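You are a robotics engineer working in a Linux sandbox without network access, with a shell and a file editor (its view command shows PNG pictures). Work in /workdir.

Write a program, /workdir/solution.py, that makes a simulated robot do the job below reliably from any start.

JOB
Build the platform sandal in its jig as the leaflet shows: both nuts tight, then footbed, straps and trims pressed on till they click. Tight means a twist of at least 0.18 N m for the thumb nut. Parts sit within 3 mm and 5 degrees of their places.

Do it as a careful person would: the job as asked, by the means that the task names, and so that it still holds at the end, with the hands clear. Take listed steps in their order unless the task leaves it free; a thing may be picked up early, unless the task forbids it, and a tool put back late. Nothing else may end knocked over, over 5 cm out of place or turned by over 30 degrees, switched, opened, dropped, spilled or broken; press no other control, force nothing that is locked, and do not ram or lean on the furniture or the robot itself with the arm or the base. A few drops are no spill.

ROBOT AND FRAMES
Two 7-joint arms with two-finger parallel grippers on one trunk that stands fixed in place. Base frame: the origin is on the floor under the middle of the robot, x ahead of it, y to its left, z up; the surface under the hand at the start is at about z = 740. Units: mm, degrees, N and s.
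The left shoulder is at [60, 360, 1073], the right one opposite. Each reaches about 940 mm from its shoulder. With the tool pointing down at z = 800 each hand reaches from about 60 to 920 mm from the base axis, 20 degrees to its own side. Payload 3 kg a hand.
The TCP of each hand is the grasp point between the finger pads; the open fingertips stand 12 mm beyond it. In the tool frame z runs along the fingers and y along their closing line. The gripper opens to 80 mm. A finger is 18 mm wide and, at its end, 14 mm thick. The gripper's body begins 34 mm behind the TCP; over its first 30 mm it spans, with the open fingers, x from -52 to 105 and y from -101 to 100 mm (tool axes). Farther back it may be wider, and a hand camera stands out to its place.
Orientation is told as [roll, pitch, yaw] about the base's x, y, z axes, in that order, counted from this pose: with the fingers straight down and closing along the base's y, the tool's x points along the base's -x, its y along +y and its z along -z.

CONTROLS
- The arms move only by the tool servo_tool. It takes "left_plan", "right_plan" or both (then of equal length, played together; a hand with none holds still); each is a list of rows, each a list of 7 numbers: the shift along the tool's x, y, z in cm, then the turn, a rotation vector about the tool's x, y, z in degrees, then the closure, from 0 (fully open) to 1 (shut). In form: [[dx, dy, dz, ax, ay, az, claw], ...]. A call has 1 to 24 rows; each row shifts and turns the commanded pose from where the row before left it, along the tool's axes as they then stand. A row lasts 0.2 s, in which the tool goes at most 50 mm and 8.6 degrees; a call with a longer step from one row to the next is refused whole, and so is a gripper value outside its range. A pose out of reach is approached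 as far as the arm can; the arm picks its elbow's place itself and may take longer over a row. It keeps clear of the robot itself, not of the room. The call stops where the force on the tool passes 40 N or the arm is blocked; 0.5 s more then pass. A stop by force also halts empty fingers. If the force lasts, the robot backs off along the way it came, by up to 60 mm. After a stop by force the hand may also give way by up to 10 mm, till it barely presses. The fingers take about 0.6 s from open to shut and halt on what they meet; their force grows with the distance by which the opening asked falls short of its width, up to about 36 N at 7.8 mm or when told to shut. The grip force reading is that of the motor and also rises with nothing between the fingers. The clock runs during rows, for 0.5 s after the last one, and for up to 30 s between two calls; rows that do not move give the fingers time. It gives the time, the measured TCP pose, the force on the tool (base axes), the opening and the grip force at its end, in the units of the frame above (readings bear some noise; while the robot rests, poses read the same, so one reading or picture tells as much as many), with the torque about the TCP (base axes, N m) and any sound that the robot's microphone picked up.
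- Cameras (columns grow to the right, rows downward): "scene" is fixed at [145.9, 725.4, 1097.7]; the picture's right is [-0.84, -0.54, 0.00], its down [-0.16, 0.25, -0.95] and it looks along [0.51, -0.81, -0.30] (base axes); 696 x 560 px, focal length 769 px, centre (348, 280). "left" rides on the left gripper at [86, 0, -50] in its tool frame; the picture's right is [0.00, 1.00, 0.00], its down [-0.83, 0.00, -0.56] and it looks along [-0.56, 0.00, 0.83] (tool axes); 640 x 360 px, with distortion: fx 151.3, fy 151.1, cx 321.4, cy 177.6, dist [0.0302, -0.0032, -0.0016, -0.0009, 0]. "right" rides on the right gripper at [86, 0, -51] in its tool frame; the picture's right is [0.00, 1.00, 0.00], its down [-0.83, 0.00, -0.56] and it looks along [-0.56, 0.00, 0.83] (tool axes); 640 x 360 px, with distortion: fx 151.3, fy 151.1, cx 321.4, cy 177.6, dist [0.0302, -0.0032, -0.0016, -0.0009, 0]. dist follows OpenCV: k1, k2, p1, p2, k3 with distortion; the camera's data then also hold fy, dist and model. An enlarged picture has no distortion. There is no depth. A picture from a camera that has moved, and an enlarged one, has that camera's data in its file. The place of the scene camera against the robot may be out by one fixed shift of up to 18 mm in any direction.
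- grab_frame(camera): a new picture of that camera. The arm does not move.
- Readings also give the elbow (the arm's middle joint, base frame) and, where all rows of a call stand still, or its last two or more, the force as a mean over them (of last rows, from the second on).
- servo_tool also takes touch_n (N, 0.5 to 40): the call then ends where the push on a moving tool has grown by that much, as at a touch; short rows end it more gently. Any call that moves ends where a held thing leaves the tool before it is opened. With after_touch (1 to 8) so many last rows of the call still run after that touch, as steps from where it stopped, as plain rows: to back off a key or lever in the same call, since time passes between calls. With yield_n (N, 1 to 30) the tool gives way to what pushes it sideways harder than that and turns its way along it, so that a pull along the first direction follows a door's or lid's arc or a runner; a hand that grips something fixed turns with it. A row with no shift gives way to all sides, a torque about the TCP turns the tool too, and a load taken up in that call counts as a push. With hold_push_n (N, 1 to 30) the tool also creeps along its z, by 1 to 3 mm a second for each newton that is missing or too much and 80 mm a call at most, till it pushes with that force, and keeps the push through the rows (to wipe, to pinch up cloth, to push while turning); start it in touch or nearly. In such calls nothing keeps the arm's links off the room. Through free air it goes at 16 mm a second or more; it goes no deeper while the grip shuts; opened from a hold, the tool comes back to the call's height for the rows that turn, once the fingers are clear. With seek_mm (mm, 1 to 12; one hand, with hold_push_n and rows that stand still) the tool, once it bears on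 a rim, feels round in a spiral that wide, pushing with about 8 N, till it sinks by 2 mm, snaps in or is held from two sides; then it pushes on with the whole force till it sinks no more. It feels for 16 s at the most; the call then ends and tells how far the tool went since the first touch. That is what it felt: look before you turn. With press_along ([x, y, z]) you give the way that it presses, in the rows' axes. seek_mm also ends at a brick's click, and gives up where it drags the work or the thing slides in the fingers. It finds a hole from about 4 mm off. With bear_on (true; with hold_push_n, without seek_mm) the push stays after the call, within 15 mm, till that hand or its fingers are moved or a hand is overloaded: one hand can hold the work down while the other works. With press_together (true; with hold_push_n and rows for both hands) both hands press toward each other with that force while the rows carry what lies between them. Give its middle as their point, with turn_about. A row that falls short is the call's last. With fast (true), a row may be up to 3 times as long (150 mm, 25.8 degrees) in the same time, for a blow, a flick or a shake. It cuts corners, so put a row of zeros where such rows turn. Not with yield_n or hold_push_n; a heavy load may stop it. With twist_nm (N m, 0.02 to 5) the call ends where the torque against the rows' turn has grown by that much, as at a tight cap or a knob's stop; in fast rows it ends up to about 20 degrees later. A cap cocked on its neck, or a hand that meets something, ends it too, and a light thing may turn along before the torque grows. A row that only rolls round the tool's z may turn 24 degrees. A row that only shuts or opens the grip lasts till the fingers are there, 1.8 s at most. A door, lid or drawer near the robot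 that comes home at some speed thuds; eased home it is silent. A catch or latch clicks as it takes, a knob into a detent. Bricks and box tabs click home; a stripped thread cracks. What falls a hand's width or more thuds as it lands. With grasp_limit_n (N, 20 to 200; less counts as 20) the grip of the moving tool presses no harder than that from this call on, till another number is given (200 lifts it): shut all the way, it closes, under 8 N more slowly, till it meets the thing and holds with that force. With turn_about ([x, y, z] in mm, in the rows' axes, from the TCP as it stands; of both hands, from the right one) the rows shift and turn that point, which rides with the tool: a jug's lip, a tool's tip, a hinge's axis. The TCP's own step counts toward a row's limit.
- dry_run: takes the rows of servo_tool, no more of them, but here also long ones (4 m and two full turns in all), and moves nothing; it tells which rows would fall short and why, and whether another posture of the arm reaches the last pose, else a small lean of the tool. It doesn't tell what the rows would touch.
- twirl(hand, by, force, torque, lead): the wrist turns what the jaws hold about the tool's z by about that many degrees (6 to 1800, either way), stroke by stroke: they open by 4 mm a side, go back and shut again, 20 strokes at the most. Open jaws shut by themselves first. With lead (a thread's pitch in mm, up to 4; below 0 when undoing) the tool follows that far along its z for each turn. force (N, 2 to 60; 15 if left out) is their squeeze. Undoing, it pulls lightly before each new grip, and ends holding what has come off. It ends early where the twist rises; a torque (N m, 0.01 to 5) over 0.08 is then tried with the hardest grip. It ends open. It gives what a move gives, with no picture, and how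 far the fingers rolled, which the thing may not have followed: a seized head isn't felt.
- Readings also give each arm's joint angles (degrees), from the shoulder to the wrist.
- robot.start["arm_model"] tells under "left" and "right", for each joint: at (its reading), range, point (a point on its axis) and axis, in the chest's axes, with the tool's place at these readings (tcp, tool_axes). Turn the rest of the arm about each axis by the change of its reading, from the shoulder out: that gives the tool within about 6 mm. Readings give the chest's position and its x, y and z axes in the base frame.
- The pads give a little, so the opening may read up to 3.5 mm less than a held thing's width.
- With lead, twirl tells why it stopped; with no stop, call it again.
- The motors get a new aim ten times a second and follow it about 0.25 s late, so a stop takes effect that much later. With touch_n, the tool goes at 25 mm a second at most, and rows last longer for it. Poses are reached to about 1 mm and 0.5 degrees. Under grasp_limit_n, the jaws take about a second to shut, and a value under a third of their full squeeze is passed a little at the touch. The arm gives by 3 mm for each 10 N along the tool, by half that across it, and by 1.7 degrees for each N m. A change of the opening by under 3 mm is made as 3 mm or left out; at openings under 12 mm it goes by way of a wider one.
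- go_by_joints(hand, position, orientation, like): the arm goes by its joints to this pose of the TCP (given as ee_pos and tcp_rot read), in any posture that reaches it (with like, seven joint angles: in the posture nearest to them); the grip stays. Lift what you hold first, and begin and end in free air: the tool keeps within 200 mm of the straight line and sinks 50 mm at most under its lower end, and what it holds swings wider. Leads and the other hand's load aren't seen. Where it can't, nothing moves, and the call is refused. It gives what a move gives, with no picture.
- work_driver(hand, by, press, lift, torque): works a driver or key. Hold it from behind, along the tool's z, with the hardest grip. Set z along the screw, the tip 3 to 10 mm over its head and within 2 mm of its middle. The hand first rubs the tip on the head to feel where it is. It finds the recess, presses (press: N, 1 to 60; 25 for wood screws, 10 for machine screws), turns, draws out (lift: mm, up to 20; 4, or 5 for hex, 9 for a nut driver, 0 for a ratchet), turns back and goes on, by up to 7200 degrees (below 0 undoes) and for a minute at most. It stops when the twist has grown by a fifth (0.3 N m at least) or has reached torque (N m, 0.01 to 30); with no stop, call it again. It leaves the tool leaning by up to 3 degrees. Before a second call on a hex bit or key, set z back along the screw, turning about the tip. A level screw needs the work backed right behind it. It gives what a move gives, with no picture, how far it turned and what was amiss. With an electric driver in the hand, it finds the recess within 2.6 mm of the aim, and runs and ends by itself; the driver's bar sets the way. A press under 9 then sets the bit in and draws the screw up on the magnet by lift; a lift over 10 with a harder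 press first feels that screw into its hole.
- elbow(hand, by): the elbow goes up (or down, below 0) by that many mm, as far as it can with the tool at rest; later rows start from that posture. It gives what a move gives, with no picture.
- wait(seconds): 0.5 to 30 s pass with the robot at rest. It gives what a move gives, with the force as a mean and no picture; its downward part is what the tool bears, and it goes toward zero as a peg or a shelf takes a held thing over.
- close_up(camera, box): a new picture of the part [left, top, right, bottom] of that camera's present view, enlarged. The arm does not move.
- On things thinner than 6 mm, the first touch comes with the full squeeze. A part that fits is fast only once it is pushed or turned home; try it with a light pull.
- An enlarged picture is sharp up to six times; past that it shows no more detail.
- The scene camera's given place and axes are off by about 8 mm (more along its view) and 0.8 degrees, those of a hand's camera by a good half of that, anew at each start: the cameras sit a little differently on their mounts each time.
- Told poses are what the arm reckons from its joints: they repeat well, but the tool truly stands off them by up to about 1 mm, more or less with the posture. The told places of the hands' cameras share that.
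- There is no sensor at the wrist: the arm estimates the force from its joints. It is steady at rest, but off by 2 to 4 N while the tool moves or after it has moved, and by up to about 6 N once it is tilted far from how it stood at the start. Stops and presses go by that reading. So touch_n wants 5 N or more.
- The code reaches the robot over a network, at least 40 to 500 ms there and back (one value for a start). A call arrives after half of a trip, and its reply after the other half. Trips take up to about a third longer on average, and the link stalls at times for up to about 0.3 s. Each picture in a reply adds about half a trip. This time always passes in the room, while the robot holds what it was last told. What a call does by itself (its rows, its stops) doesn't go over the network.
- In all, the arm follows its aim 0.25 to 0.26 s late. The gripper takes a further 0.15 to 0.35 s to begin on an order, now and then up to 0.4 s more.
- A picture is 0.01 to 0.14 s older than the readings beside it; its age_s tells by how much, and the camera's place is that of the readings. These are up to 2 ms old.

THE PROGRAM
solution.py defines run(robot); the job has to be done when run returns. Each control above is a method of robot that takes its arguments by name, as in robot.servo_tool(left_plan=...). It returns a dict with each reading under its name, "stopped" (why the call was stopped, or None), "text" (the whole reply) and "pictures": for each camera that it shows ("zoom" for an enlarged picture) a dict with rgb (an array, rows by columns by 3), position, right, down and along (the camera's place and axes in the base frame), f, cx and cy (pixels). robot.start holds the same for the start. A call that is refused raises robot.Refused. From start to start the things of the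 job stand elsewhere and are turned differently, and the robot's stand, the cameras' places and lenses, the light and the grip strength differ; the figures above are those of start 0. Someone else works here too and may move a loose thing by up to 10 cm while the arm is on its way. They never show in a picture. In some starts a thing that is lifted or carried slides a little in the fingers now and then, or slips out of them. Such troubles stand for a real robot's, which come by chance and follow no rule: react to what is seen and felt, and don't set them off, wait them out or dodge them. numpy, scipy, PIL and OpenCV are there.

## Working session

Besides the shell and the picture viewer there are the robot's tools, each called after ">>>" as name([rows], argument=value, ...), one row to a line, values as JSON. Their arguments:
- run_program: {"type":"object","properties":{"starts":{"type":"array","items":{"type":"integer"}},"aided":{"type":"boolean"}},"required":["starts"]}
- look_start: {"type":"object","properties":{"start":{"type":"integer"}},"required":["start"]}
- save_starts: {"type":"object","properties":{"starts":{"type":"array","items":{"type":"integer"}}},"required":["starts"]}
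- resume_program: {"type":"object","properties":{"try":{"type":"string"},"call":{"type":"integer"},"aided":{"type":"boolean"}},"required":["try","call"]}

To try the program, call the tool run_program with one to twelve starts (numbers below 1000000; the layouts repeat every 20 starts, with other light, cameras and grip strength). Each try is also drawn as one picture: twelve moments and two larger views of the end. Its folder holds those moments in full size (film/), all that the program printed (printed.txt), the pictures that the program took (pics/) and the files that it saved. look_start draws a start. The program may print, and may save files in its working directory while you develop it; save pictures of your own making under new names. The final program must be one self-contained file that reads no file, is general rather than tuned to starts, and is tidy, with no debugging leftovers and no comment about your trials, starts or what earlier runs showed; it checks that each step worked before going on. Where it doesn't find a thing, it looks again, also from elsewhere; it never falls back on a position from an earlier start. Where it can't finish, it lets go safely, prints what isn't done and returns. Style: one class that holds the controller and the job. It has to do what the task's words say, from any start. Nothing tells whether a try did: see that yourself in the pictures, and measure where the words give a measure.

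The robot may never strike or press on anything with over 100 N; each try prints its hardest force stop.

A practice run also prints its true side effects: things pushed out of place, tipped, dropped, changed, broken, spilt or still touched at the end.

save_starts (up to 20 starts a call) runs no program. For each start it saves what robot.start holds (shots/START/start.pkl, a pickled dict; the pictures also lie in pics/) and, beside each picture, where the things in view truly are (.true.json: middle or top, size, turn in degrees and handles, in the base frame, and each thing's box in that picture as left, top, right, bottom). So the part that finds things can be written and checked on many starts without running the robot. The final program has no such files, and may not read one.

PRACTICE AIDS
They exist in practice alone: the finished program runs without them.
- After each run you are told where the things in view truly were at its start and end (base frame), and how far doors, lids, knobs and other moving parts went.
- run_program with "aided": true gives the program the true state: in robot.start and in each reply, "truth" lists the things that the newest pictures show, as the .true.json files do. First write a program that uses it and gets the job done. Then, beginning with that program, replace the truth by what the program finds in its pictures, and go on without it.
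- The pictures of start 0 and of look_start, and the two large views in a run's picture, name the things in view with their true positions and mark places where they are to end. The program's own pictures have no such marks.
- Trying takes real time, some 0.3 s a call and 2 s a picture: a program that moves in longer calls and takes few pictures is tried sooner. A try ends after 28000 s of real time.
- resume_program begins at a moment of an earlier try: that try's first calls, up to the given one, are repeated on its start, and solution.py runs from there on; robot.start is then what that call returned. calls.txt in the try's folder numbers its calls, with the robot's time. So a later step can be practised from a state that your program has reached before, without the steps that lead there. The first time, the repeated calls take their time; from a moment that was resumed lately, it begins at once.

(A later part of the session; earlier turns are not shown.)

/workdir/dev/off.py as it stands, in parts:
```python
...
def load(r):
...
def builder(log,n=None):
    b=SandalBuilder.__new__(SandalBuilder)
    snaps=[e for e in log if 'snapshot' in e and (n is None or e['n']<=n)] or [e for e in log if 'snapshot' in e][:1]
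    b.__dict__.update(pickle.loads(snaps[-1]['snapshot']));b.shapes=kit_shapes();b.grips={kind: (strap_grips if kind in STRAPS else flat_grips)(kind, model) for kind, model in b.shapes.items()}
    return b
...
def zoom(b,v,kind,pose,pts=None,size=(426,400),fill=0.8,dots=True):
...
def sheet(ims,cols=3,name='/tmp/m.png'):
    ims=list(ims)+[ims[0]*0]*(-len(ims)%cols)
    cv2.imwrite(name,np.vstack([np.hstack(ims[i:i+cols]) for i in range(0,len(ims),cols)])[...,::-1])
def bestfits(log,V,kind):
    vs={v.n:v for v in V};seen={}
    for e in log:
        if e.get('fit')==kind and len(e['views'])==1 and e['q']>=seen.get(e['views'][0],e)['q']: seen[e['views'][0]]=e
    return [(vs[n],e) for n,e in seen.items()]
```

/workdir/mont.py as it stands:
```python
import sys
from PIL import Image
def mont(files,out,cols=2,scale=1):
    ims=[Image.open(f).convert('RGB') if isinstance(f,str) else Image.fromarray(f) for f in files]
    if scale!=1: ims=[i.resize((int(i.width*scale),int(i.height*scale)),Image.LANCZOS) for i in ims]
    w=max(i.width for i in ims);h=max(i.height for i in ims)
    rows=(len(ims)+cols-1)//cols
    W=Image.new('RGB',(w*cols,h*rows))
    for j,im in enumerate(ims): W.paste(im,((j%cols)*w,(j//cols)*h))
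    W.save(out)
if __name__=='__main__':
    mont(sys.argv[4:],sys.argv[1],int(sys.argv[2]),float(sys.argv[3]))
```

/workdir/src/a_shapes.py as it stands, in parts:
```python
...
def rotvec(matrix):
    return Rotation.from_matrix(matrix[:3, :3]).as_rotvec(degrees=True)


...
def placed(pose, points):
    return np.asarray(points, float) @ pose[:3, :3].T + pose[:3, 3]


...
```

```bash
cd /workdir; cat src/b_robot.py src/c_vision.py src/d_find.py; cat dev/wrap.py
```

```text
class Trouble(Exception):
    """A step did not work out."""


class Slip(Trouble):
    """A part has left the fingers."""


class SandalBuilder:
    def __init__(self, robot):
        self.robot = robot
        self.state = robot.start
        self.shapes = kit_shapes()
        self.grips = {kind: (strap_grips if kind in STRAPS else flat_grips)(kind, model)
                      for kind, model in self.shapes.items()}
        self.bias = {hand: np.zeros(3) for hand in SIDES}       # brings both arms' readings into one frame
        self.aim = {hand: self.pose(hand) for hand in SIDES}    # the pose that the rows so far add up to
        self.claw = dict.fromkeys(SIDES, 0.0)
        self.load = dict.fromkeys(SIDES)
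        self.optics, self.lens, self.shoulder = {}, {}, {}
        for hand in SIDES:
            picture = self.optics[hand] = robot.start["pictures"][hand]
            axes = Rotation.from_matrix(np.column_stack([picture[key] for key in ("right", "down", "along")]))
            self.lens[hand] = inverse(self.pose(hand)) @ frame(picture["position"], axes.as_matrix())
            self.shoulder[hand] = (np.array(robot.start["arm_model"][hand]["point"][0])
                                   @ np.array(robot.start["chest axes"]) + robot.start["chest position"])
        self.board = self.sandal = None
        self.room = np.zeros((0, 3))
        self.parts = []         # the loose parts
        self.done = 0           # how many of the steps are done
        self.fitter = None      # the hand that has set out for the seat in this step
        self.barred = []        # hands and the poses that they turned out not to reach
        self.surveys = 0
        self.clicked = False

    # ---- Moving ----

    def call(self, control, **arguments):
        reply = getattr(self.robot, control)(**arguments)
        if "left_ee_pos" in reply:
            self.state = reply
        self.clicked |= any(sound in str(reply.get("heard")) for sound in ("snap", "click"))
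        return reply

    def pose(self, hand):
        rotation = Rotation.from_euler("xyz", self.state[f"{hand}_tcp_rot"], degrees=True)
        return frame(self.state[f"{hand}_ee_pos"] + self.bias[hand], rotation.as_matrix() @ DOWN)

    def gap(self, hand):
        return self.state[f"{hand}_grip_width"]

    def force(self, hand):
        return np.linalg.norm(self.state[f"{hand}_ft_force"])

    def holding(self, hand):
        return self.load[hand] and self.gap(hand) > self.load[hand].width / 2 - 0.5

    def check_hold(self, hand):
        if self.load[hand] and not self.holding(hand):
            raise Slip(f"the {self.load[hand].kind} has slipped out of the fingers")

    def bearing(self, hand, point):
        return heading(point - self.shoulder[hand])

    def attitude(self, hand, point, yaw, lean=0.0, sway=0.0):
        """A tool rotation: the fingers lean away from the shoulder and sway across that."""
        tilt = turn([0, 0, self.bearing(hand, point)]) @ (sway, -lean, 0)
        return turn(tilt) @ turn([0, 0, yaw]) @ DOWN

    def spelled(self, hand, pose):
        """A pose as position, tilt and a yaw that is counted within the wrist's range."""
        axis = -pose[:3, 2]
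        tilt = unit(np.cross(UP, axis)) * np.degrees(np.arccos(np.clip(axis[2], -1, 1)))
        middle = self.bearing(hand, pose[:3, 3]) - 45 * SIDES[hand]
        yaw = heading(turn(-tilt) @ -pose[:3, 0])
        return np.r_[pose[:3, 3], tilt[:2], middle + (yaw - middle + 180) % 360 - 180]

    def between(self, hand, start, goal, stride=45.0, swing=8.0):
        """The poses, a row apart, that lead from one pose to another."""
        a, b = self.spelled(hand, start), self.spelled(hand, goal)
        turning = np.linalg.norm(b[3:5] - a[3:5]) + abs(b[5] - a[5])
        count = int(max(np.linalg.norm(b[:3] - a[:3]) / stride, turning / swing)) + 1
        return [frame(x[:3], turn([*x[3:5], 0]) @ turn([0, 0, x[5]]) @ DOWN)
                for x in np.linspace(a, b, count + 1)[1:]]

    def through(self, hand, goals, start=None, **pace):
        poses = [self.aim[hand] if start is None else start]
        for goal in goals:
            if max(apart(poses[-1], goal)) > 0.01:
                poses += self.between(hand, poses[-1], goal, **pace)
        return poses[1:] or poses

    def rows(self, hand, poses):
        steps = [inverse(a) @ b for a, b in zip([self.aim[hand], *poses], poses)]
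        return [[*(step[:3, 3] / 10).tolist(), *rotvec(step).tolist(), self.claw[hand]] for step in steps]

    def play(self, hand, poses, **options):
        """Takes the tool through the poses; tells why it stopped, if it did."""
        for first in range(0, len(poses), 24):
            batch = poses[first:first + 24]
            stopped = self.call("servo_tool", **{f"{hand}_plan": self.rows(hand, batch)}, **options)["stopped"]
            self.aim[hand] = batch[-1]
            if stopped:
                self.aim[hand] = self.pose(hand)
                return stopped
        return None

    def push(self, hand, poses, force, **options):
        """Goes through the poses while pressing straight down; afterwards the aim lies under the tool."""
        stopped = self.play(hand, poses, hold_push_n=force, press_along=(-self.aim[hand][2, :3]).tolist(), **options)
        if not stopped:
            give = GIVE * (1 + self.aim[hand][2, 2] ** 2) / 2 * self.state[f"{hand}_ft_force"][2]
            self.aim[hand] = raised(self.aim[hand], self.pose(hand)[2, 3] - give - self.aim[hand][2, 3])
        return stopped

    def ease(self, hand):
        """Stops pressing."""
        self.play(hand, self.through(hand, [raised(self.aim[hand], self.pose(hand)[2, 3] - self.aim[hand][2, 3])]))

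    def move(self, hand, *goals, **pace):
        """A move through free air, at whose end the reckoned aim is checked against the reading."""
        stopped = self.play(hand, self.through(hand, goals, **pace))
        distance, angle = apart(self.aim[hand], self.pose(hand))
        self.aim[hand] = toward(self.aim[hand], self.pose(hand), 1.0 if distance > 1.5 or angle > 0.8 else 0.3)
        self.check_hold(hand)
        if distance > 10:
            self.barred.append((hand, goals[-1]))
        if stopped or distance > 10:
            raise Trouble(f"the {hand} arm did not get through ({stopped or 'out of reach'})")

    def feel(self, hand, goal, force, stride=5.0):
        """A slow move that ends at a touch; tells why it stopped, if it did."""
        return self.play(hand, self.through(hand, [goal], stride=stride), touch_n=force) or ""

    def set_gap(self, hand, gap):
        self.claw[hand] = float(np.clip(1 - gap / 80, 0, 1))
        if self.play(hand, [self.aim[hand]]):       # a stop halts the fingers
            self.play(hand, [self.aim[hand]])

    def strain(self, hand, pose):
        """How near a pose is to the end of the arm's reach or the wrist's range; beyond 1 it is past it."""
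        axis = pose[:3, 2]
        wrist = pose[:3, 3] - WRIST * axis - self.shoulder[hand]
        along = wrist @ axis
        across = np.linalg.norm(wrist - along * axis) - WRIST_OFFSET
        stretch = np.hypot(across, along)
        spread = np.arccos(min((stretch ** 2 + FOREARM ** 2 - UPPER_ARM ** 2) / (2 * stretch * FOREARM), 1))
        bend = np.degrees(np.arctan2(across, along) - spread) - 12
        twist = self.spelled(hand, pose)[5] - self.bearing(hand, pose[:3, 3]) + 45 * SIDES[hand]
        return max(abs(stretch - 513) / 195, abs(twist) / 152, abs(bend - 75) / 90)

    def can_follow(self, hand, goals):
        """Asks the robot whether the arm gets through these poses."""
        poses = self.through(hand, goals, stride=1000, swing=70)
        try:
            reply = self.call("dry_run", **{f"{hand}_plan": self.rows(hand, poses)})
        except self.robot.Refused:
            return False
        return f"{hand} hand would fall short" not in reply

    # ---- Looking ----

    def viewpoint(self, hand, point, distance, rotation):
        """The tool pose from which the camera sees the point well clear of the fingers."""
        ray = turn([0, -22, 0]) @ UP
        return frame(point - rotation @ (self.lens[hand][:3, 3] + distance * ray), rotation)

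    def shoot(self, hand, points, margin=10.0):
        """An enlarged picture that shows these points with a margin (mm) round them."""
        optics = self.optics[hand]
        local = placed(inverse(self.pose(hand) @ self.lens[hand]), points)
        depth = np.maximum(local[:, 2:], 10.0)
        flat = np.clip(local[:, :2] / depth, -2, 2)
        radial = 1 + np.polyval([optics["dist"][1], optics["dist"][0], 0], (flat ** 2).sum(axis=1))
        pixels = (optics["cx"], optics["cy"]) + optics["f"] * flat * radial[:, None]
        spare = optics["f"] * margin / depth
        low, high = (pixels - spare).min(axis=0), (pixels + spare).max(axis=0)
        size = np.array(optics["rgb"].shape[1::-1])
        finest = max(optics["f"] / (3 * np.median(depth)), 1 / 6)      # three pixels to a mm will do
        half = size / 2 * min(max(*((high - low) / size), finest), 1)
        middle = np.clip((low + high) / 2, half, size - half)
        box = np.round(np.r_[middle - half, middle + half]).astype(int).tolist()
        picture = self.call("close_up", camera=hand, box=box)["pictures"]["zoom"]
        view = SimpleNamespace(hand=hand, tool=self.pose(hand), f=picture["f"], rgb=np.array(picture["rgb"]),
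                               centre=np.array([picture["cx"], picture["cy"]]), blurs={})
        view.free = np.pad(np.ones(np.subtract(view.rgb.shape[:2], 8), np.uint8), 4)
        own = [*hand_boxes(self.gap(hand))[:4], ((-32, -101, -36), (32, 101, -34))]
        self.blank(view, [placed(view.tool, corners(box)) for box in own])
        colours = np.log(view.rgb[::4, ::4][view.free[::4, ::4] > 0] + 12.0)
        colours = colours[colours.sum(axis=1) > np.percentile(colours.sum(axis=1), 30)]
        tint = np.ptp(colours, axis=1)
        view.grey = np.median(colours[tint <= np.percentile(tint, 25)], axis=0)
        return view

    def blank(self, view, solids):
        """Leaves what these solids hide out of the view."""
        view.free &= 1 - cv2.dilate(self.cover(view, solids), np.ones((7, 7), np.uint8))

    def camera(self, view, lens=None):
        """The true pose of the camera that took the view."""
        return view.tool @ (self.lens[view.hand] if lens is None else lens)

    def project(self, view, points, camera=None):
        local = placed(inverse(self.camera(view) if camera is None else camera), points)
        return view.centre + view.f * local[..., :2] / np.maximum(local[..., 2:], 5.0)

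    @staticmethod
    def sample(image, pixels):
        pixels = pixels.astype(np.float32)
        if pixels.ndim == 2:
            return SandalBuilder.sample(image, pixels[:, None])[:, 0]
        return cv2.remap(image, pixels[..., 0], pixels[..., 1], cv2.INTER_LINEAR)

    @staticmethod
    def blurred(view, sigma):
        if sigma not in view.blurs:
            view.blurs[sigma] = cv2.GaussianBlur(view.rgb.astype(np.float32), (0, 0), sigma)
        return view.blurs[sigma]

    def cover(self, view, solids):
        """A mask of the pixels on which convex solids (given by their corners) fall."""
        mask = np.zeros(view.rgb.shape[:2], np.uint8)
        for solid in solids:
            pixels = np.clip(self.project(view, solid), -3000, 3000)
            cv2.fillConvexPoly(mask, cv2.convexHull(np.round(pixels * 8).astype(np.int32)), 1, shift=3)
        return mask

    def shown_edges(self, view, model, pose):
        """The edge samples that should show: their indices, pixels and outward normals."""
        eye = placed(inverse(pose), self.camera(view)[:3, 3]) - model.point
        one, two = ((face * eye).sum(axis=1) > 0 for face in (model.one, model.two))
        index = np.flatnonzero((one ^ two) | (model.crease & one))
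        point = model.point[index]
        pixels, ahead, outside = (self.project(view, placed(pose, point + 0.1 * step)) for step in
                                  (0, model.tangent[index], model.one[index] + model.two[index]))
        normals = unit(ahead - pixels)[:, ::-1] * (1, -1)
        walls = self.project(view, placed(pose, point + 0.1 * model.two[index]))
        outside = np.where(model.crease[index, None], walls, outside)
        normals *= np.where(((outside - pixels) * normals).sum(axis=1) < 0, -1, 1)[:, None]
        keep = self.sample(view.free, pixels) > 0
        if model.skin is not None:
            body = self.cover(view, placed(pose, model.skin))
            keep &= model.crease[index] | (self.sample(body, pixels + 3 * normals) == 0)
        return index[keep], pixels[keep], normals[keep]

    # ---- Fitting a part's edges to pictures ----

    def match(self, view, model, pose, reach):
        """For each shown edge sample, the likeliest edge of the picture within `reach` pixels."""
        index, pixels, normals = self.shown_edges(view, model, pose)
        if len(index) < 10:
            return None
        fine = reach <= 3
        step = reach / 8
        offsets = np.arange(-11, 12) * step
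        image = self.blurred(view, 0.8 if fine else 1.5 if reach < 16 else 3.0)
        line = self.sample(image, pixels[:, None] + offsets[:, None] * normals[:, None])
        if fine:
            strength = np.linalg.norm(line[:, 1:-5] - line[:, 5:-1], axis=2) / (line.mean(axis=(1, 2))[:, None] + 30)
        else:
            line = np.log(line + 12)
            drop = sum(line[:, 3 - k:20 - k] - line[:, 3 + k:20 + k] for k in (1, 2, 3)) / 3
            cue = model.cue[index]
            signed = np.einsum("nsc,nc->ns", drop, cue)
            contrast = np.linalg.norm(drop, axis=2) * 0.4
            strength = np.where(cue.any(axis=1)[:, None], np.maximum(signed, 0) + 0.15 * contrast, contrast)
        best = np.argmax(strength * np.exp(-0.5 * (offsets[3:-3] / reach) ** 2), axis=1)
        rows, inner = np.arange(len(best)), np.clip(best, 1, 15)
        before, peak, after = (strength[rows, inner + k] for k in (-1, 0, 1))
        shift = np.clip(0.5 * (before - after) / np.minimum(before - 2 * peak + after, -1e-6), -1, 1)
        weight = peak ** 2 / (peak ** 2 + (0.04 if fine else 0.08) ** 2) * (best == inner)
        offset = (inner - 8 + shift) * step
        return SimpleNamespace(view=view, index=index, points=model.point[index], pixels=pixels, normals=normals,
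                               found=pixels + offset[:, None] * normals, offset=offset, weight=weight)

    def misfit(self, match, pose, lens=None):
        pixels = self.project(match.view, placed(pose, match.points), self.camera(match.view, lens))
        return ((pixels - match.found) * match.normals).sum(axis=1)

    @staticmethod
    def solve(misfits, weights, start, spread, scale, rounds=3):
        """Robust least squares; `spread` is how far each unknown is expected to be from zero."""
        x = np.array(start, float)
        for _ in range(rounds):
            error = misfits(x)
            slopes = np.column_stack([(misfits(x + step) - error) / 0.01 for step in 0.01 * np.eye(len(x))])
            weight = weights / (1 + (error / scale) ** 2) ** 2 / (3 * scale) ** 2
            x -= np.linalg.solve(slopes.T @ (slopes * weight[:, None]) + np.diag(spread ** -2.0),
                                 slopes.T @ (weight * error) + x / spread ** 2)
        return x

    def fit(self, views, kind, guess, spread, about=None, reaches=NEAR):
        """Refines a pose; gives it with the share of its edges that the pictures confirm.

        `spread` is the doubt in the guess: shifts and turns along the axes of the frame `about`.
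        """
        model = self.shapes[kind]
        if about is None:
            about = frame(placed(guess, model.middle))
        local = inverse(about) @ guess

        def posed(x):
            return about @ frame(x[:3], x[3:]) @ local

        x = np.zeros(6)
        for reach in (*reaches, None):
            matches = [self.match(view, model, posed(x), reach or 3) for view in views]
            matches = [match for match in matches if match]
            if not matches:
                return guess, 0.0
            weights = np.concatenate([match.weight for match in matches])
            if reach:
                x = self.solve(lambda y: np.concatenate([self.misfit(m, posed(y)) for m in matches]),
                               weights, x, np.array(spread, float), reach / 2, rounds=2)
        offsets = np.concatenate([match.offset for match in matches])
        quality = np.mean(weights * np.exp(-(offsets / 1.5) ** 2))
        if kind in STRAPS:      # glitter has edges everywhere, so the outline must also part red from the rest
            drops = np.concatenate([self.red_drop(match)[~model.crease[match.index]] for match in matches] + [[0]])
            quality = np.sqrt(quality * np.mean(np.clip((drops - 0.15) / 0.3, 0, 1)))
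        return posed(x), float(quality)

    def colour_match(self, view, kind, pose):
        """How well, from 0 to 1, the picture shows the colour of a flat part's face at this pose."""
        model = self.shapes[kind]
        pixels = self.project(view, placed(pose, at_height(0.6 * model.outline, model.face)))
        colours = np.log(self.sample(self.blurred(view, 1.5), pixels) + 12) - view.grey
        shown = colours[self.sample(view.free, pixels) > 0]
        return likeness(kind, np.median(shown, axis=0)) if len(shown) else 0.0

    def red_drop(self, match):
        """By how much the picture is redder just inside each of the model's edges than just outside."""
        line = match.pixels[:, None] + np.array([[-7], [-2], [2.5]]) * match.normals[:, None]
        red = np.log(self.sample(self.blurred(match.view, 0.8), line) + 12) @ RED
        return red[:, :2].max(axis=1) - red[:, 2]


    # ---- Finding the jig ----

    def find_outsole(self):
        """Looks for the outsole from over the table, and from elsewhere if it isn't there."""
        for (x, y), hand in itertools.product(((600, 180), (750, 100), (450, 350)), SIDES):
            point = np.array([x, y * SIDES[hand], TABLE])
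            self.look_from(hand, point, 380, [(-178 * SIDES[hand], lean) for lean in (22, 30, 38)])
            view = self.shoot(hand, point + corners([(-230, -350, 0), (230, 350, 0)]), margin=0)
            ranges = point[:2, None] + [(-220, 220), (-400, 400)]
            for guess in self.guesses([view], "outsole", *ranges, 2):
                pose, quality = self.fit([view], "outsole", guess, (10, 10, 10, 1, 1, 5))
                if quality > 0.6:
                    return self.grounded(pose)
        raise Trouble("the outsole was not found")

    def find_jig(self):
        """Finds the outsole in its jig, checks both cameras on it and maps what stands round it."""
        self.board = self.sandal = self.find_outsole()
        seen = {hand: self.calibrate(hand, self.board) for hand in SIDES}
        mean = np.mean(list(seen.values()), axis=0)
        self.board = self.sandal = frame(mean[:3, 3], [0, 0, heading(mean[:3, 0])])
        for hand in SIDES:
            self.bias[hand] = mean[:3, 3] - seen[hand][:3, 3]
            self.aim[hand] = frame(self.bias[hand]) @ self.aim[hand]
        rim = oblong(*BOARD_X, *BOARD_Y)
        solids = [at_height(spaced(np.vstack([rim, rim[:1]]), 4), -2)]
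        for (x0, y0, low), (x1, y1, high) in FIXTURES:
            walls = spaced(oblong(x0, x1, y0, y1)[[0, 1, 2, 3, 0]], 6)
            solids += [at_height(walls, z) for z in np.arange(high, low, -12)]
            solids.append(at_height(grid((x0, x1), (y0, y1), 16).reshape(-1, 2), high))
        slope = spaced(np.array(LEAFLET)[:, 1:], 6)
        solids += [np.insert(slope, 0, x, axis=1) for x in np.linspace(LEAFLET[0][0], LEAFLET[1][0], 60)]
        self.room = placed(self.board, np.vstack(solids))

    def calibrate(self, hand, outsole):
        """Finds how the hand's camera sits on its mount, from views all round the outsole."""
        model, told = self.shapes["outsole"], self.lens[hand]
        spread = np.array([6, 6, 6, 0.5, 0.5, 0.5, 20, 20, 10, 0.2, 0.2, 3])
        x, views = np.zeros(12), []

        def unpack(y):
            return outsole @ frame(y[6:9], y[9:]), told @ frame(y[:3], y[3:6])

        def adjust(matches, scales):
            weights = np.concatenate([match.weight for match in matches])
            for scale in scales:
                x[:] = self.solve(lambda y: np.concatenate([self.misfit(m, *unpack(y)) for m in matches]),
                                  weights, x, spread, scale)
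            self.lens[hand] = unpack(x)[1]

        matches = []
        for yaw, lean, sway, distance in CALIBRATION_VIEWS:
            guess = unpack(x)[0]
            point = guess[:3, 3]
            yaw = self.bearing(hand, point) - SIDES[hand] * yaw
            try:
                self.look_from(hand, point, distance, [(yaw, lean + more, sway) for more in (0, 8, -8, 16)])
            except Trouble:
                continue
            view = self.shoot(hand, placed(guess, model.cloud), margin=20 if len(views) < 3 else 10)
            seen, quality = self.fit([view], "outsole", guess, (12, 12, 12, 1, 1, 3), reaches=FAR)
            if quality > 0.3:
                views.append(view)
                matches.append(self.match(view, model, seen, 3))
                adjust(matches, (30, 8, 2))
        if len(views) < 4:
            raise Trouble(f"the {hand} camera could not be checked on the outsole")
        for reach in (3, 2):
            adjust([self.match(view, model, unpack(x)[0], reach) for view in views], (1,))
        return unpack(x)[0]


# ======== development wrapper (not part of the final program) ========
import sys, pickle, time, base64, zlib, traceback
np.set_printoptions(precision=1, suppress=True, linewidth=200)
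class Dev(SandalBuilder):
    def __init__(s, robot):
        s.log = []; s.ncalls = 0; s.t0 = time.time(); s.truth = None; s.tag = ''
        if robot.start['clock'] < 1: super().__init__(robot)
    def call(s, control, **k):
        r = super().call(control, **k); s.ncalls += 1
        if 'truth' in r: s.truth = r['truth']
        if r.get('heard') or (r.get('stopped') and 'as much as was asked' not in r['stopped'] and 'sank' not in r['stopped'] and control != 'twirl'): s.note('   !', control, r.get('heard') or '', (r.get('stopped') or '')[:150])
        s.log.append(dict(n=s.ncalls, control=control, args=k, reply={a: b for a, b in r.items() if a not in ('pictures', 'truth', 'text')}, text=r.get('text') if control != 'close_up' and (r.get('stopped') or control != 'servo_tool') else None, aim={h: s.aim[h].copy() for h in SIDES}))
        return r
    def shoot(s, hand, points, *a, **k):
        v = super().shoot(hand, points, *a, **k)
        tag = '/'.join(f.name for f in traceback.extract_stack()[:-1] if f.name not in ('run', '<module>', 'main'))[-60:]
        s.log.append(dict(n=s.ncalls, view=dict(hand=hand, tool=v.tool, f=v.f, centre=v.centre, png=cv2.imencode('.png', v.rgb)[1], free=cv2.imencode('.png', v.free)[1]), lens=s.lens[hand].copy(), tag=s.tag or tag, truth=s.truth, gap=s.gap(hand)))
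        v.n = s.ncalls
        return v
    def fit(s, views, kind, guess, *a, **k):
        pose, q = super().fit(views, kind, guess, *a, **k)
        s.log.append(dict(n=s.ncalls, fit=kind, views=[v.n for v in views], guess=guess, pose=pose, q=q))
        return pose, q
    def snapshot(s):
        d = {k: v for k, v in s.__dict__.items() if k not in ('robot', 'state', 'shapes', 'log', 't0', 'grips', 'truth')}
        s.log.append(dict(n=s.ncalls, snapshot=pickle.dumps(d)))
    def dump(s):
        pickle.dump(s.log, open('log.pkl', 'wb')); print('calls', s.ncalls, 'clock', s.state['clock'], 'real', round(time.time() - s.t0), 'cpu', round(time.process_time()))
    def restore(s, robot, blob):
        s.__dict__.update(pickle.loads(zlib.decompress(base64.b64decode(blob))))
        s.robot = robot; s.state = robot.start; s.shapes = kit_shapes()
        s.grips = {kind: (strap_grips if kind in STRAPS else flat_grips)(kind, model) for kind, model in s.shapes.items()}
    def note(s, *a):
        s.log.append(dict(n=s.ncalls, note=' '.join(map(str, a)), clock=s.state['clock']))
        open('notes.txt', 'a').write(f"{s.ncalls} t{s.state['clock']:.0f} " + ' '.join(map(str, a)) + '\n')
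    def carry_out(s, step):
        s.snapshot(); super().carry_out(step)
    def survey(s, *a, **k):
        s.snapshot(); super().survey(*a, **k); s.note('survey', [(p.kind[:3], *np.round(s.middle(p)).astype(int).tolist(), round(p.quality, 2)) for p in s.parts])
    def attempt(s, step, again):
        s.snapshot(); s.note('STEP', s.done, step.kind, 'AGAIN' if again else '')
        try: super().attempt(step, again)
        except Exception as e:
            s.note('TROUBLE', [f.name for f in traceback.extract_tb(sys.exc_info()[2])][-4:], repr(e)); raise
    def take(s, part, plan):
        T = part.pose @ plan.grip.pose
        s.note('take', part.kind, plan.hand, 'w', plan.grip.width, s.spelled(plan.hand, T).round(), f'cost {plan.cost:.1f}'); super().take(part, plan)
    def check_load(s, hand):
        old = s.load[hand].pose; k = len(s.log)
        try: super().check_load(hand)
        finally:
            d = s.load[hand].pose @ inverse(old); s.note('  load', f"q{([e['q'] for e in s.log[k:] if 'fit' in e] or [0])[0]:.2f}/{max([e['q'] for e in s.log[k:] if 'fit' in e] or [0]):.2f}", d[:3, 3], rotvec(d), 'gap', s.gap(hand))
    def inspect(s, hand, part, **kw):
        old = part.pose; k = len(s.log)
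        try: return super().inspect(hand, part, **kw)
        finally: s.note('  inspect', [round(e['q'], 2) for e in s.log[k:] if 'fit' in e], part.pose[:3, 3] - old[:3, 3], rotvec(part.pose @ inverse(old)))
    def sight(s, hand, kind, pose, *a, **k):
        p, q = super().sight(hand, kind, pose, *a, **k); s.note('  sight', kind, f'q{q:.2f}', p[:3, 3] - pose[:3, 3], rotvec(p @ inverse(pose))); return p, q
    def feel(s, hand, goal, force, *a, **k):
        r = super().feel(hand, goal, force, *a, **k); s.note('  feel', force, 'LIMIT' if 'limit' in r else bool(r), s.pose(hand)[:3, 3] - goal[:3, 3], s.state[hand + '_ft_force'], s.state.get('heard')); return r
    def set_down(s, hand, seat):
        s.note('set_down', s.spelled(hand, seat).round()); super().set_down(hand, seat)
    def press_on(s, *a):
        s.note('PRESS_ON'); return super().press_on(*a)
    def drag(s, part, plan):
        s.note('drag', part.kind, plan.hand, 'way', (plan.seat - part.pose)[:3, 3], 'slant', round(slant(part.pose)), round(slant(s.aim[plan.hand]))); super().drag(part, plan)
```

```bash
cd /workdir; cat src/f_plan.py; grep -n "STEP" runs/033_start97/notes.txt; awk '/STEP 9/{f=1} f' runs/033_start97/notes.txt | head -70 | cut -c1-200
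```

```text
    # ---- Keeping clear ----

    def level(self):
        return TABLE + BOARD if self.board is None else self.board[2, 3]

    def ground(self, points, overhang=0.0):
        """The height of the board or the table under the points."""
        if self.board is None:
            return np.full(points.shape[:-1], self.level())
        local = (points[..., :2] - self.board[:2, 3]) @ self.board[:2, :2]
        low, high = np.transpose([BOARD_X, BOARD_Y])
        return self.level() - BOARD * (np.maximum(low - local, local - high).max(axis=-1) > overhang)

    def grounded(self, pose):
        """The pose on the board that lies under this one."""
        return frame([*pose[:2, 3], self.level()], [0, 0, heading(pose[:3, 0])])

    def cloud(self, kind, pose):
        return placed(pose, self.shapes[kind].cloud)

    def seat(self, step, yaw=0):
        return self.sandal @ frame((step.x, 0, step.z), (0, 0, yaw))

    def sandal_solids(self, steps=None):
        """Clouds of the sandal's parts, as it stands or after so many steps."""
        if self.sandal is None:
            return []
        studs = [np.vstack([at_height(ring(4, 8, x), z) for z in np.linspace(OUTSOLE, STUD_TOP, 15)]) for x in STUDS]
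        return ([placed(self.sandal, stud) for stud in studs] + [self.cloud("outsole", self.sandal)]
                + [self.cloud(step.kind, self.seat(step)) for step in STEPS[:steps or self.done]])

    def obstacles(self, but=None):
        return np.vstack([self.room, *self.sandal_solids(),
                          *(self.cloud(part.kind, part.pose) for part in self.parts if part is not but)])

    @staticmethod
    def distance(pose, boxes, cloud, most=30.0):
        """How far the cloud's points keep from boxes in the pose's frame, up to `most`."""
        local = placed(inverse(pose), cloud)
        near = (local > boxes[:, 0].min(axis=0) - most) & (local < boxes[:, 1].max(axis=0) + most)
        local = local[near.all(axis=1)].T
        outside = np.maximum(boxes[:, 0, :, None] - local, local - boxes[:, 1, :, None])
        return outside.max(axis=1).min(initial=most)

    def clearance(self, hand, tool, gap, cloud, load=None):
        """The room round a hand and its load; that over the ground, which is well known, counts more."""
        boxes = hand_boxes(gap)
        hub = at_height(WRIST_OFFSET / 2 * unit(placed(inverse(tool), self.shoulder[hand])[:2]), -WRIST)
        x, y, z = (placed(inverse(tool), cloud[cloud[:, 2] > self.level() + 30]) - hub).T
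        wrist = np.hypot(np.maximum(np.hypot(x, y) - WRIST_SWEEP, 0), z).min(initial=np.inf)
        room = min(self.distance(tool, boxes, cloud), wrist - WRIST_RADIUS)
        points = placed(tool, boxes[:, CORNERS, (0, 1, 2)].reshape(-1, 3))
        if load:
            room = min(room, self.distance(tool @ load.pose, self.shapes[load.kind].box[None], cloud))
            points = np.vstack([points, self.cloud(load.kind, tool @ load.pose)])
        return min(room, 4 * (points[:, 2] - self.ground(points)).min())

    def effort(self, hand, tool, gap, cloud):
        """How awkward it is to bring the hand to this pose and away again; infinite if it can't be done."""
        if tool[2, 2] > -0.57 or any(arm == hand and all(np.less(apart(tool, pose), (130, 20)))
                                     for arm, pose in self.barred):
            return np.inf
        strain = max(self.strain(hand, pose) for pose in (tool, backed(tool, 100), raised(tool, 110)))
        room = 12.0
        for pose in (tool, *(backed(tool, d) for d in (15, 35, 65, 100)), *(raised(tool, h) for h in (20, 50, 100))):
            if strain > 1 or room < 1.5:
                return np.inf
            room = min(room, self.clearance(hand, pose, gap, cloud))
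        return 10 / max(room, 0.1) + strain ** 4 + slant(tool) / 40

    def travel(self, hand, goal):
        """Goes to the goal over whatever is in the way, and no higher than need be."""
        start, cloud = self.aim[hand], self.obstacles()

        def room(pose):
            return self.clearance(hand, pose, 80 * (1 - self.claw[hand]), cloud, self.load[hand])

        needed = np.clip(room(goal) - 0.5, 4.0, 14.5)
        for height in min(start[2, 3], goal[2, 3]) + np.arange(0, 300, 25):
            up, over = (raised(pose, max(height - pose[2, 3], 0)) for pose in (start, goal))
            if all(room(pose) > needed for pose in self.through(hand, [over], up, stride=15)):
                break
        self.move(hand, up, over, goal)

    def wound(self, hand):
        """Whether the arm has drifted far from the posture in which its joints have room to all sides."""
        angles = self.state[f"{hand}_joint angles"]
        return abs(angles[2]) > 50 or abs(angles[4]) > 100

    def park(self, hand):
        spot = frame(self.shoulder[hand] + np.multiply(PARK, (1, SIDES[hand], 1)), DOWN)
        if apart(self.aim[hand], spot)[0] > 10:
            self.travel(hand, spot)
        if self.wound(hand):
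            self.call("go_by_joints", hand=hand, position=self.state[f"{hand}_ee_pos"],
                      orientation=self.state[f"{hand}_tcp_rot"], like=UPRIGHT)
            self.aim[hand] = self.pose(hand)

    def make_way(self, hand):
        """Takes the other arm aside, and unwinds this one."""
        for each in SIDES:
            if each != hand or self.wound(hand):
                self.park(each)

    def look_from(self, hand, point, distance, attitudes):
        """Takes the camera to look at a point, in the first of the attitudes that the arm can take."""
        self.make_way(hand)
        for attitude in attitudes:
            pose = self.viewpoint(hand, point, distance, self.attitude(hand, point, *attitude))
            if (self.strain(hand, pose) < 1 and self.clearance(hand, pose, 80, self.obstacles()) > 10
                    and self.can_follow(hand, [pose])):
                return self.travel(hand, pose)
        raise Trouble(f"the {hand} camera can't get a view")

    # ---- Choosing how to take a part ----

    def holds(self, pose, grips, cloud):
        """The easiest ways for each hand to take a part where it lies."""
        found = []
        for hand in SIDES:
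            rated = [SimpleNamespace(hand=hand, grip=grip, cost=self.effort(hand, pose @ grip.pose, grip.gap, cloud))
                     for grip in grips]
            found += best_first(rated)[:12]
        return found

    def plans(self, holds, seats, cloud):
        """The ways, best first, of taking a part with one of the holds and putting it on one of the seats."""
        return best_first([
            SimpleNamespace(hand=hold.hand, grip=hold.grip, seat=seat,
                            cost=hold.cost + self.effort(hold.hand, seat @ hold.grip.pose, hold.grip.gap, cloud))
            for hold in holds for seat in seats])

    def direct_plans(self, part, pose):
        """Ways of taking a part, if it lay so, straight to the next seat for its kind."""
        step = next(step for step in STEPS[self.done:] if step.kind == part.kind)
        seats = [self.seat(step, yaw) for yaw in range(0, 360, self.shapes[step.kind].period)]
        others = self.obstacles(but=part)
        grips = [grip for grip in self.grips[part.kind] if grip.final]
        return self.plans(self.holds(pose, grips, np.vstack([others, self.cloud(part.kind, pose)])), seats, others)

    def spare_seats(self, part):
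        """For each free spot, the nearest on the board first, the poses in which a part could lie there."""
        box = self.shapes[part.kind].box[None]
        tilts = [(0, 90, 0), (0, -90, 0), (0, 0, 0)] if part.kind in STRAPS else [(0, 0, 0)]
        rests = [frame(rotation=(0, 0, yaw)) @ self.resting(part.kind, turn(tilt))
                 for tilt in tilts for yaw in range(0, 360, 90 if part.kind in SOLES else 30)]
        others = self.obstacles(but=part)
        keep_off = [(others[others[:, 2] > self.level()], 40)]
        keep_off += [(self.cloud(sole.kind, sole.pose), 100)
                     for sole in self.parts if sole.kind in SOLES and sole is not part]
        spots = [self.board @ frame((side * x, y, z)) for side in (1, -1) for x, y, z in SPARE_SPOTS]
        for spot in sorted(spots, key=lambda spot: (-round(spot[2, 3]), apart(spot, part.pose)[0])):
            yield [spot @ rest for rest in rests
                   if all(self.distance(spot @ rest, box, cloud, room) >= room for cloud, room in keep_off)]

    def plans_aside(self, part):
        """Ways of moving a part to a spot from which it can go straight to its seat."""
        others = self.obstacles(but=part)
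        holds = self.holds(part.pose, self.grips[part.kind], self.obstacles())
        for spares in self.spare_seats(part) if holds else ():
            plans, found = self.plans(holds, spares, others), []
            for spare in spares:
                ways = [plan for plan in plans if plan.seat is spare][:2]
                onward = ways and self.direct_plans(part, spare)
                for plan in ways if onward else ():
                    plan.cost += onward[0].cost
                    found.append(plan)
            yield from best_first(found)[:4]

    def drag_ends(self, part):
        """Where a flat part could be drawn without meeting what is fixed: the best few places to take it from."""
        cloud, middle = self.cloud(part.kind, part.pose), self.middle(part)
        fixed = [*self.sandal_solids(), *(placed(self.board, corners(box)) for box in (*FIXTURES, LEAFLET))]
        if self.ground(middle) < self.level():
            fixed.append(placed(self.board, at_height(oblong(*BOARD_X, *BOARD_Y), 0)))
        loose = [self.cloud(other.kind, other.pose) for other in self.parts if other is not part]
        rest, ends = self.resting(part.kind, turn([0, 0, heading(part.pose[:3, 0])])), []
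        lengths = (60, 90, 130, 180) if part.kind in SOLES else (30, 60, 90)
        for way, length in itertools.product(at_height(ring(1), 0), lengths):
            gaps = plan_gaps(cloud, fixed + loose, np.linspace(0, length, 10)[:, None] * way)
            met = gaps.min(axis=0) < np.minimum(gaps[0], 5) - 1.5
            spot = middle + length * way
            if not met[:len(fixed)].any() and all(abs(placed(inverse(self.board), spot)[:2]) < (420, 205)):
                cramped = np.clip(100 - gaps[-1, :len(fixed)].min(), 0, None) + np.clip(30 - gaps[-1], 0, 30).sum()
                ends.append(SimpleNamespace(pose=frame([*spot[:2], self.ground(spot)]) @ rest, way=length * way,
                                            cost=length / 90 + cramped / 20 + 2 * met.sum()))
        ends, others = best_first(ends)[:30], self.obstacles(but=part)
        grips = [grip for grip in self.grips[part.kind] if grip.final]
        for end in ends:        # a part lags behind the fingers, so it should be handy a little short of the end
            end.cost += min([30, *(hold.cost for hold in self.holds(frame(-0.2 * end.way) @ end.pose, grips, others))])
        return [end.pose for end in best_first(ends)[:6]]

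    def drag_plans(self, part):
        """Ways of drawing a flat part to a better place, pressing on it where it lies lowest."""
        model, others, ends = self.shapes[part.kind], self.obstacles(but=part), self.drag_ends(part)
        spots = SOLE_SPOTS if part.kind in SOLES else [(0, 0)]
        for spot in sorted(spots, key=lambda spot: round(part.pose[2, :2] @ spot / 8)):
            holds = self.holds(part.pose, drag_grips(part.kind, model, spot), others)
            for end in ends:
                touch = (*spot, model.face)
                seat = frame(placed(end, touch) - placed(part.pose, touch)) @ part.pose
                for plan in self.plans(holds, [seat], others)[:3]:
                    path = self.between(plan.hand, part.pose @ plan.grip.pose, seat @ plan.grip.pose, stride=12)
                    if all(self.clearance(plan.hand, tool, plan.grip.gap, others) > 1.5 for tool in path):
                        yield SimpleNamespace(**vars(plan), end=end)

    def blockers(self, part):
        """The loose parts that stand in the way of a hand that would take this one."""
        model = self.shapes[part.kind]
        grips = self.grips[part.kind] + (drag_grips(part.kind, model, SOLE_SPOTS[0]) if part.kind in SOLES else [])
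        for hold in best_first(self.holds(part.pose, grips, np.vstack([self.room, *self.sandal_solids()]))):
            tools = [backed(part.pose @ hold.grip.pose, distance) for distance in (0, 35)]
            for other in [other for other in self.parts if other is not part]:
                cloud = self.cloud(other.kind, other.pose)
                if min(self.clearance(hold.hand, tool, hold.grip.gap, cloud) for tool in tools) < 3:
                    yield other

    def first_sound(self, part, plans):
        """The first of the plans that the arm says it can follow."""
        for plan in itertools.islice(plans, 12):
            self.make_way(plan.hand)
            pick, place = part.pose @ plan.grip.pose, plan.seat @ plan.grip.pose
            if self.can_follow(plan.hand, [backed(pick, 100), pick, raised(pick, 100), raised(place, 110), place]):
                return plan
        return None
1:0 t0 STEP 0 blue layer 
13:140 t201 STEP 1 yellow layer 
24:159 t226 STEP 2 blue layer 
39:186 t262 STEP 3 yellow layer 
60:226 t332 STEP 4 blue layer 
77:253 t371 STEP 4 blue layer AGAIN
97:322 t490 STEP 5 nut 
114:360 t699 STEP 6 nut 
131:390 t892 STEP 7 footbed 
150:422 t943 STEP 8 toe strap 
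172:462 t1016 STEP 9 instep strap 
372:775 t1349 STEP 9 instep strap AGAIN
569:1123 t1727 STEP 9 instep strap AGAIN
769:1468 t2078 STEP 9 instep strap AGAIN
462 t1016 STEP 9 instep strap 
466 t1029   inspect [0.82, 0.81, 0.77, 0.82, 0.81, 0.77, 0.22, 0.35, 0.36, 0.33, 0.36, 0.37, 0.32, 0.34, 0.36] [-1.9 -3.1  0.1] [ 0.  -0.   4.3]
468 t1031   inspect [0.79, 0.79, 0.81, 0.75, 0.78, 0.81, 0.19, 0.21, 0.19, 0.26, 0.25, 0.3, 0.25, 0.29, 0.28] [ 0.9 -0.6  0.2] [ 0.  -0.   0.1]
469 t1034   feel 10 False [-0.8  0.2 -0.8] [-0.8, 0.6, -0.9] None
469 t1034 take instep strap right w 3 [ 807. -143.  773.    0.   -0.  139.] cost 8.0
472 t1036   load q0.67/0.81 [ 0.1  0.  -1.5] [ 1.2 -0.6  0.2] gap 3.2
472 t1036 set_down [ 519. -161.  763.   -0.    0.   24.]
474 t1044   feel 6 False [-0.5 -0.   0.2] [0.4, -1.6, -0.5] None
481 t1058   inspect [0.65, 0.7, 0.68, 0.61, 0.68, 0.68, 0.26, 0.21, 0.21, 0.13, 0.14, 0.13, 0.07, 0.08, 0.08] [-1.2 -0.3 -0. ] [ 0.   0.  -0.4]
483 t1060   inspect [0.72, 0.72, 0.67, 0.55, 0.72, 0.59, 0.09, 0.1, 0.12, 0.16, 0.15, 0.15, 0.06, 0.06, 0.07] [ 0.2 -0.1  0.1] [ 0.  0. -0.]
484 t1063   feel 10 False [-0.5 -0.1  0.5] [-2.5, -2.6, 1.8] None
484 t1063 take instep strap left w 54.90333706689559 [ 500. -196.  755.   22.  -39. -150.] cost 5.0
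487 t1066   load q0.62/0.65 [ 0.6  0.1 -0.2] [ 0.4 -0.   0.8] gap 55.1
489 t1072   sight footbed q0.74 [-1.1 -0.6 -0.9] [ 0.   0.  -0.1]
491 t1074   load q0.61/0.63 [ 0.5 -0.4 -1.2] [ 0.4 -0.   0.3] gap 55.1
493 t1077   feel 6 True [ 0.   0.6 11.7] [0.3, -0.3, -0.5] None
493 t1077    hop 0 [0. 0. 0.] [-6.8 -0.  -7.7] 10.2 False inf
496 t1079   load q0.56/0.61 [ 0.1 -0.  -1.4] [ 0.9  0.  -0.2] gap 55.1
498 t1082   feel 6 True [ 0.1  0.2 13.3] [0.9, -1.3, -0.1] None
498 t1082    hop 1 [ 0.3 -0.5 -0.3] [-7.9 -0.2 -8.8] 11.8 False inf
501 t1084   load q0.56/0.58 [-0.1  0.1 -0.7] [ 0.3 -0.  -0.2] gap 55.1
503 t1086   feel 6 True [-0.1 -0.5 13.8] [0.5, -1.8, 0.7] None
503 t1086    hop 2 [-0.6  0.1  0.6] [-9.7  0.2 -7.7] 12.3 False inf
506 t1088   load q0.58/0.58 [ 0.   0.1 -0.3] [-0.2 -0.  -0.5] gap 55.1
508 t1091   feel 6 True [ 0.   0.6 14.1] [1.2, -1.3, -0.4] None
509 t1092   feel 9 True [ 0.   0.4 14. ] [0.9, -1.2, 0.5] None
509 t1092    hop 3 [ 0.6  0.7 -0.6] [-7.9  1.  -9.7] 12.5 False inf
512 t1095   load q0.59/0.62 [ 0.1  0.  -0. ] [ 0.  -0.  -0.1] gap 55.1
514 t1098   feel 6 True [ 0.1 -0.8 14.2] [1.1, -0.9, -0.1] None
515 t1099   feel 9 True [ 0.1 -0.6 14. ] [1.1, -1.9, -0.2] None
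515 t1099    hop 4 [-0.2 -1.3  0.1] [-9.5 -0.9 -8.3] 12.5 False inf
518 t1100   load q0.60/0.60 [-0.   0.1  0. ] [ 0.1 -0.  -0. ] gap 55.1
520 t1104   feel 6 True [-0.2  0.2 14. ] [0.8, -2.0, -0.3] None
521 t1105   feel 9 True [-0.4  0.3 14.3] [1.0, -1.5, -1.1] None
521 t1105    hop 5 [-0.5  1.2  0.6] [-9.4  1.2 -8.7] 12.8 False inf
524 t1106   load q0.59/0.62 [ 0.1 -0.1 -0.2] [-0.1 -0.  -0. ] gap 55.1
526 t1109   feel 6 True [ 0.7 -0.  14.1] [1.2, -1.2, -1.3] None
527 t1111   feel 9 True [ 0.8  0.3 14.1] [1.3, 0.0, -0.8] None
527 t1111    hop 6 [ 1.1 -0.4 -1.1] [ -7.6   0.7 -10.2] 12.6 False inf
530 t1112   load q0.58/0.58 [ 0. -0. -0.] [0. 0. 0.] gap 55.1
532 t1115   feel 6 True [-0.  -0.3 13.9] [1.7, -2.4, -0.2] None
532 t1115    hop 7 [-1.1 -0.8  1.1] [-10.1  -0.6  -7.5] 12.4 False inf
535 t1117   sight footbed q0.74 [-1.  -0.3 -1.3] [ 0.   0.  -0.2]
537 t1118   load q0.59/0.61 [ 0.1 -0.1 -0. ] [-0.2  0.  -0.1] gap 55.1
539 t1121   feel 6 True [-0.6 -0.3 14.2] [1.3, -1.3, 0.2] None
540 t1123   feel 9 True [-0.4 -0.2 14.1] [1.0, -1.6, -0.2] None
540 t1123    hop 8 [ 0.5  1.7 -0.4] [-8.6  1.6 -9.2] 12.6 False inf
543 t1125   load q0.59/0.61 [ 0.   0.  -0.1] [ 0.  0. -0.] gap 55.1
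545 t1128   feel 6 True [-0.   0.1 14.2] [0.9, -1.4, -0.9] None
546 t1129   feel 9 True [-0.2 -0.2 14.4] [1.2, -1.0, -0.3] None
546 t1129    hop 9 [ 0.5 -1.8 -0.6] [-8.7 -1.7 -9.5] 12.9 False inf
549 t1131   load q0.60/0.61 [-0.1  0.   0. ] [ 0.   0.  -0.1] gap 55.1
551 t1134   feel 6 True [ 0.3  0.3 14.4] [1.9, -1.9, -1.6] None
552 t1135   feel 9 True [ 0.2  0.3 14.6] [1.4, -2.0, -1.4] None
552 t1135    hop 10 [-1.3  0.8  1.3] [-10.3   1.4  -8.2] 13.1 False inf
555 t1137   load q0.59/0.62 [ 0.1 -0.1 -0.1] [-0.2  0.  -0.1] gap 55.1
557 t1140   feel 6 True [ 0.3 -0.  14.5] [1.2, -1.1, -0.6] None
558 t1141   feel 9 True [ 0.3  0.2 14.5] [2.0, -0.8, -1.3] None
558 t1141    hop 11 [ 1.5  0.7 -1.4] [ -7.6   1.3 -10.7] 13.0 False inf
561 t1143   load q0.57/0.63 [ 0.1 -0.   0. ] [-0.  0.  0.] gap 55.1
563 t1146   feel 6 True [-0.1 -0.  14. ] [1.9, -0.7, -0.9] None
563 t1146    hop 12 [-0.8 -2.   0.8] [-9.6 -1.8 -8.1] 12.5 False inf
566 t1148   load q0.58/0.59 [-0.1 -0.  -0.1] [-0.   0.  -0.1] gap 55.1
568 t1150   feel 6 True [ 0.  -0.3 14.6] [0.9, -1.3, -0.2] None
569 t1152   feel 9 True [-0.1 -0.4 14.5] [0.4, -0.6, 0.6] None
569 t1152    hop 13 [-0.3  2.3  0.4] [-9.8  2.5 -8.5] 13.0 False inf
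572 t1153   load q0.57/0.61 [ 0.1 -0.  -0. ] [-0.  0. -0.] gap 55.1
574 t1156   feel 6 True [ 0.   0.6 14.4] [0.9, 0.3, -1.2] None
575 t1157   feel 9 True [-0.2  0.8 12.4] [1.1, -1.7, -1.5] None
575 t1157    hop 14 [ 1.4 -1.4 -1.4] [-5.8 -1.3 -9.7] 10.9 False inf
```

```bash
cd /workdir/dev; cat > /tmp/a.py <<'E'
from off import *
log,V=load('033_start97')
b=builder(log,484)
bf=[(v,e) for v,e in bestfits(log,V,'instep strap') if 484<v.n<505]
ims=[]
for v,e in bf[:3]+bf[3:4]:
    b.lens[v.hand]=v.lens
    ims.append(zoom(b,v,'instep strap',e['pose'],size=(640,480),fill=0.7))
    t=[t for t in (v.truth or []) if 'instep' in str(t.get('name'))]
    print(v.n,v.tag,round(e['q'],2),'est middle',placed(e['pose'],b.shapes['instep strap'].middle),rotvec(e['pose']),t)
sheet(ims,2)
E
python - < /tmp/a.py
```

```text
487 pt/carry_out/carry_out/fetch/take/take/check_load/check_load 0.65 est middle [ 511.  -190.5  783.7] [ 108.5   28.9 -113. ] [{'name': 'instep strap', 'centre': [511.0, -191.0, 783.0], 'size': [26.0, 56.0, 83.0], 'yaw': -20.0, 'tilt': 90, 'foot_top_z': [770.0, 796.0]}]
491 empt/carry_out/carry_out/lower/line_up/check_load/check_load 0.63 est middle [679.2 -57.7 897.7] [ -9.8  -7.2 -90. ] [{'name': 'instep strap', 'centre': [681.0, -51.0, 894.0], 'size': [26.0, 56.0, 83.0], 'yaw': 90.0, 'tilt': 1, 'foot_top_z': [852.0, 936.0]}]
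496 empt/carry_out/carry_out/lower/line_up/check_load/check_load 0.61 est middle [679.8 -61.3 893.7] [-10.3  -7.8 -90.4] [{'name': 'instep strap', 'centre': [682.0, -52.0, 893.0], 'size': [26.0, 56.0, 83.0], 'yaw': 90.0, 'tilt': 1, 'foot_top_z': [851.0, 935.0]}]
501 empt/carry_out/carry_out/lower/line_up/check_load/check_load 0.58 est middle [680.2 -62.  892.8] [-10.7  -9.3 -91.3] [{'name': 'instep strap', 'centre': [682.0, -53.0, 892.0], 'size': [26.0, 56.0, 83.0], 'yaw': 91.0, 'tilt': 0, 'foot_top_z': [850.0, 933.0]}]
```

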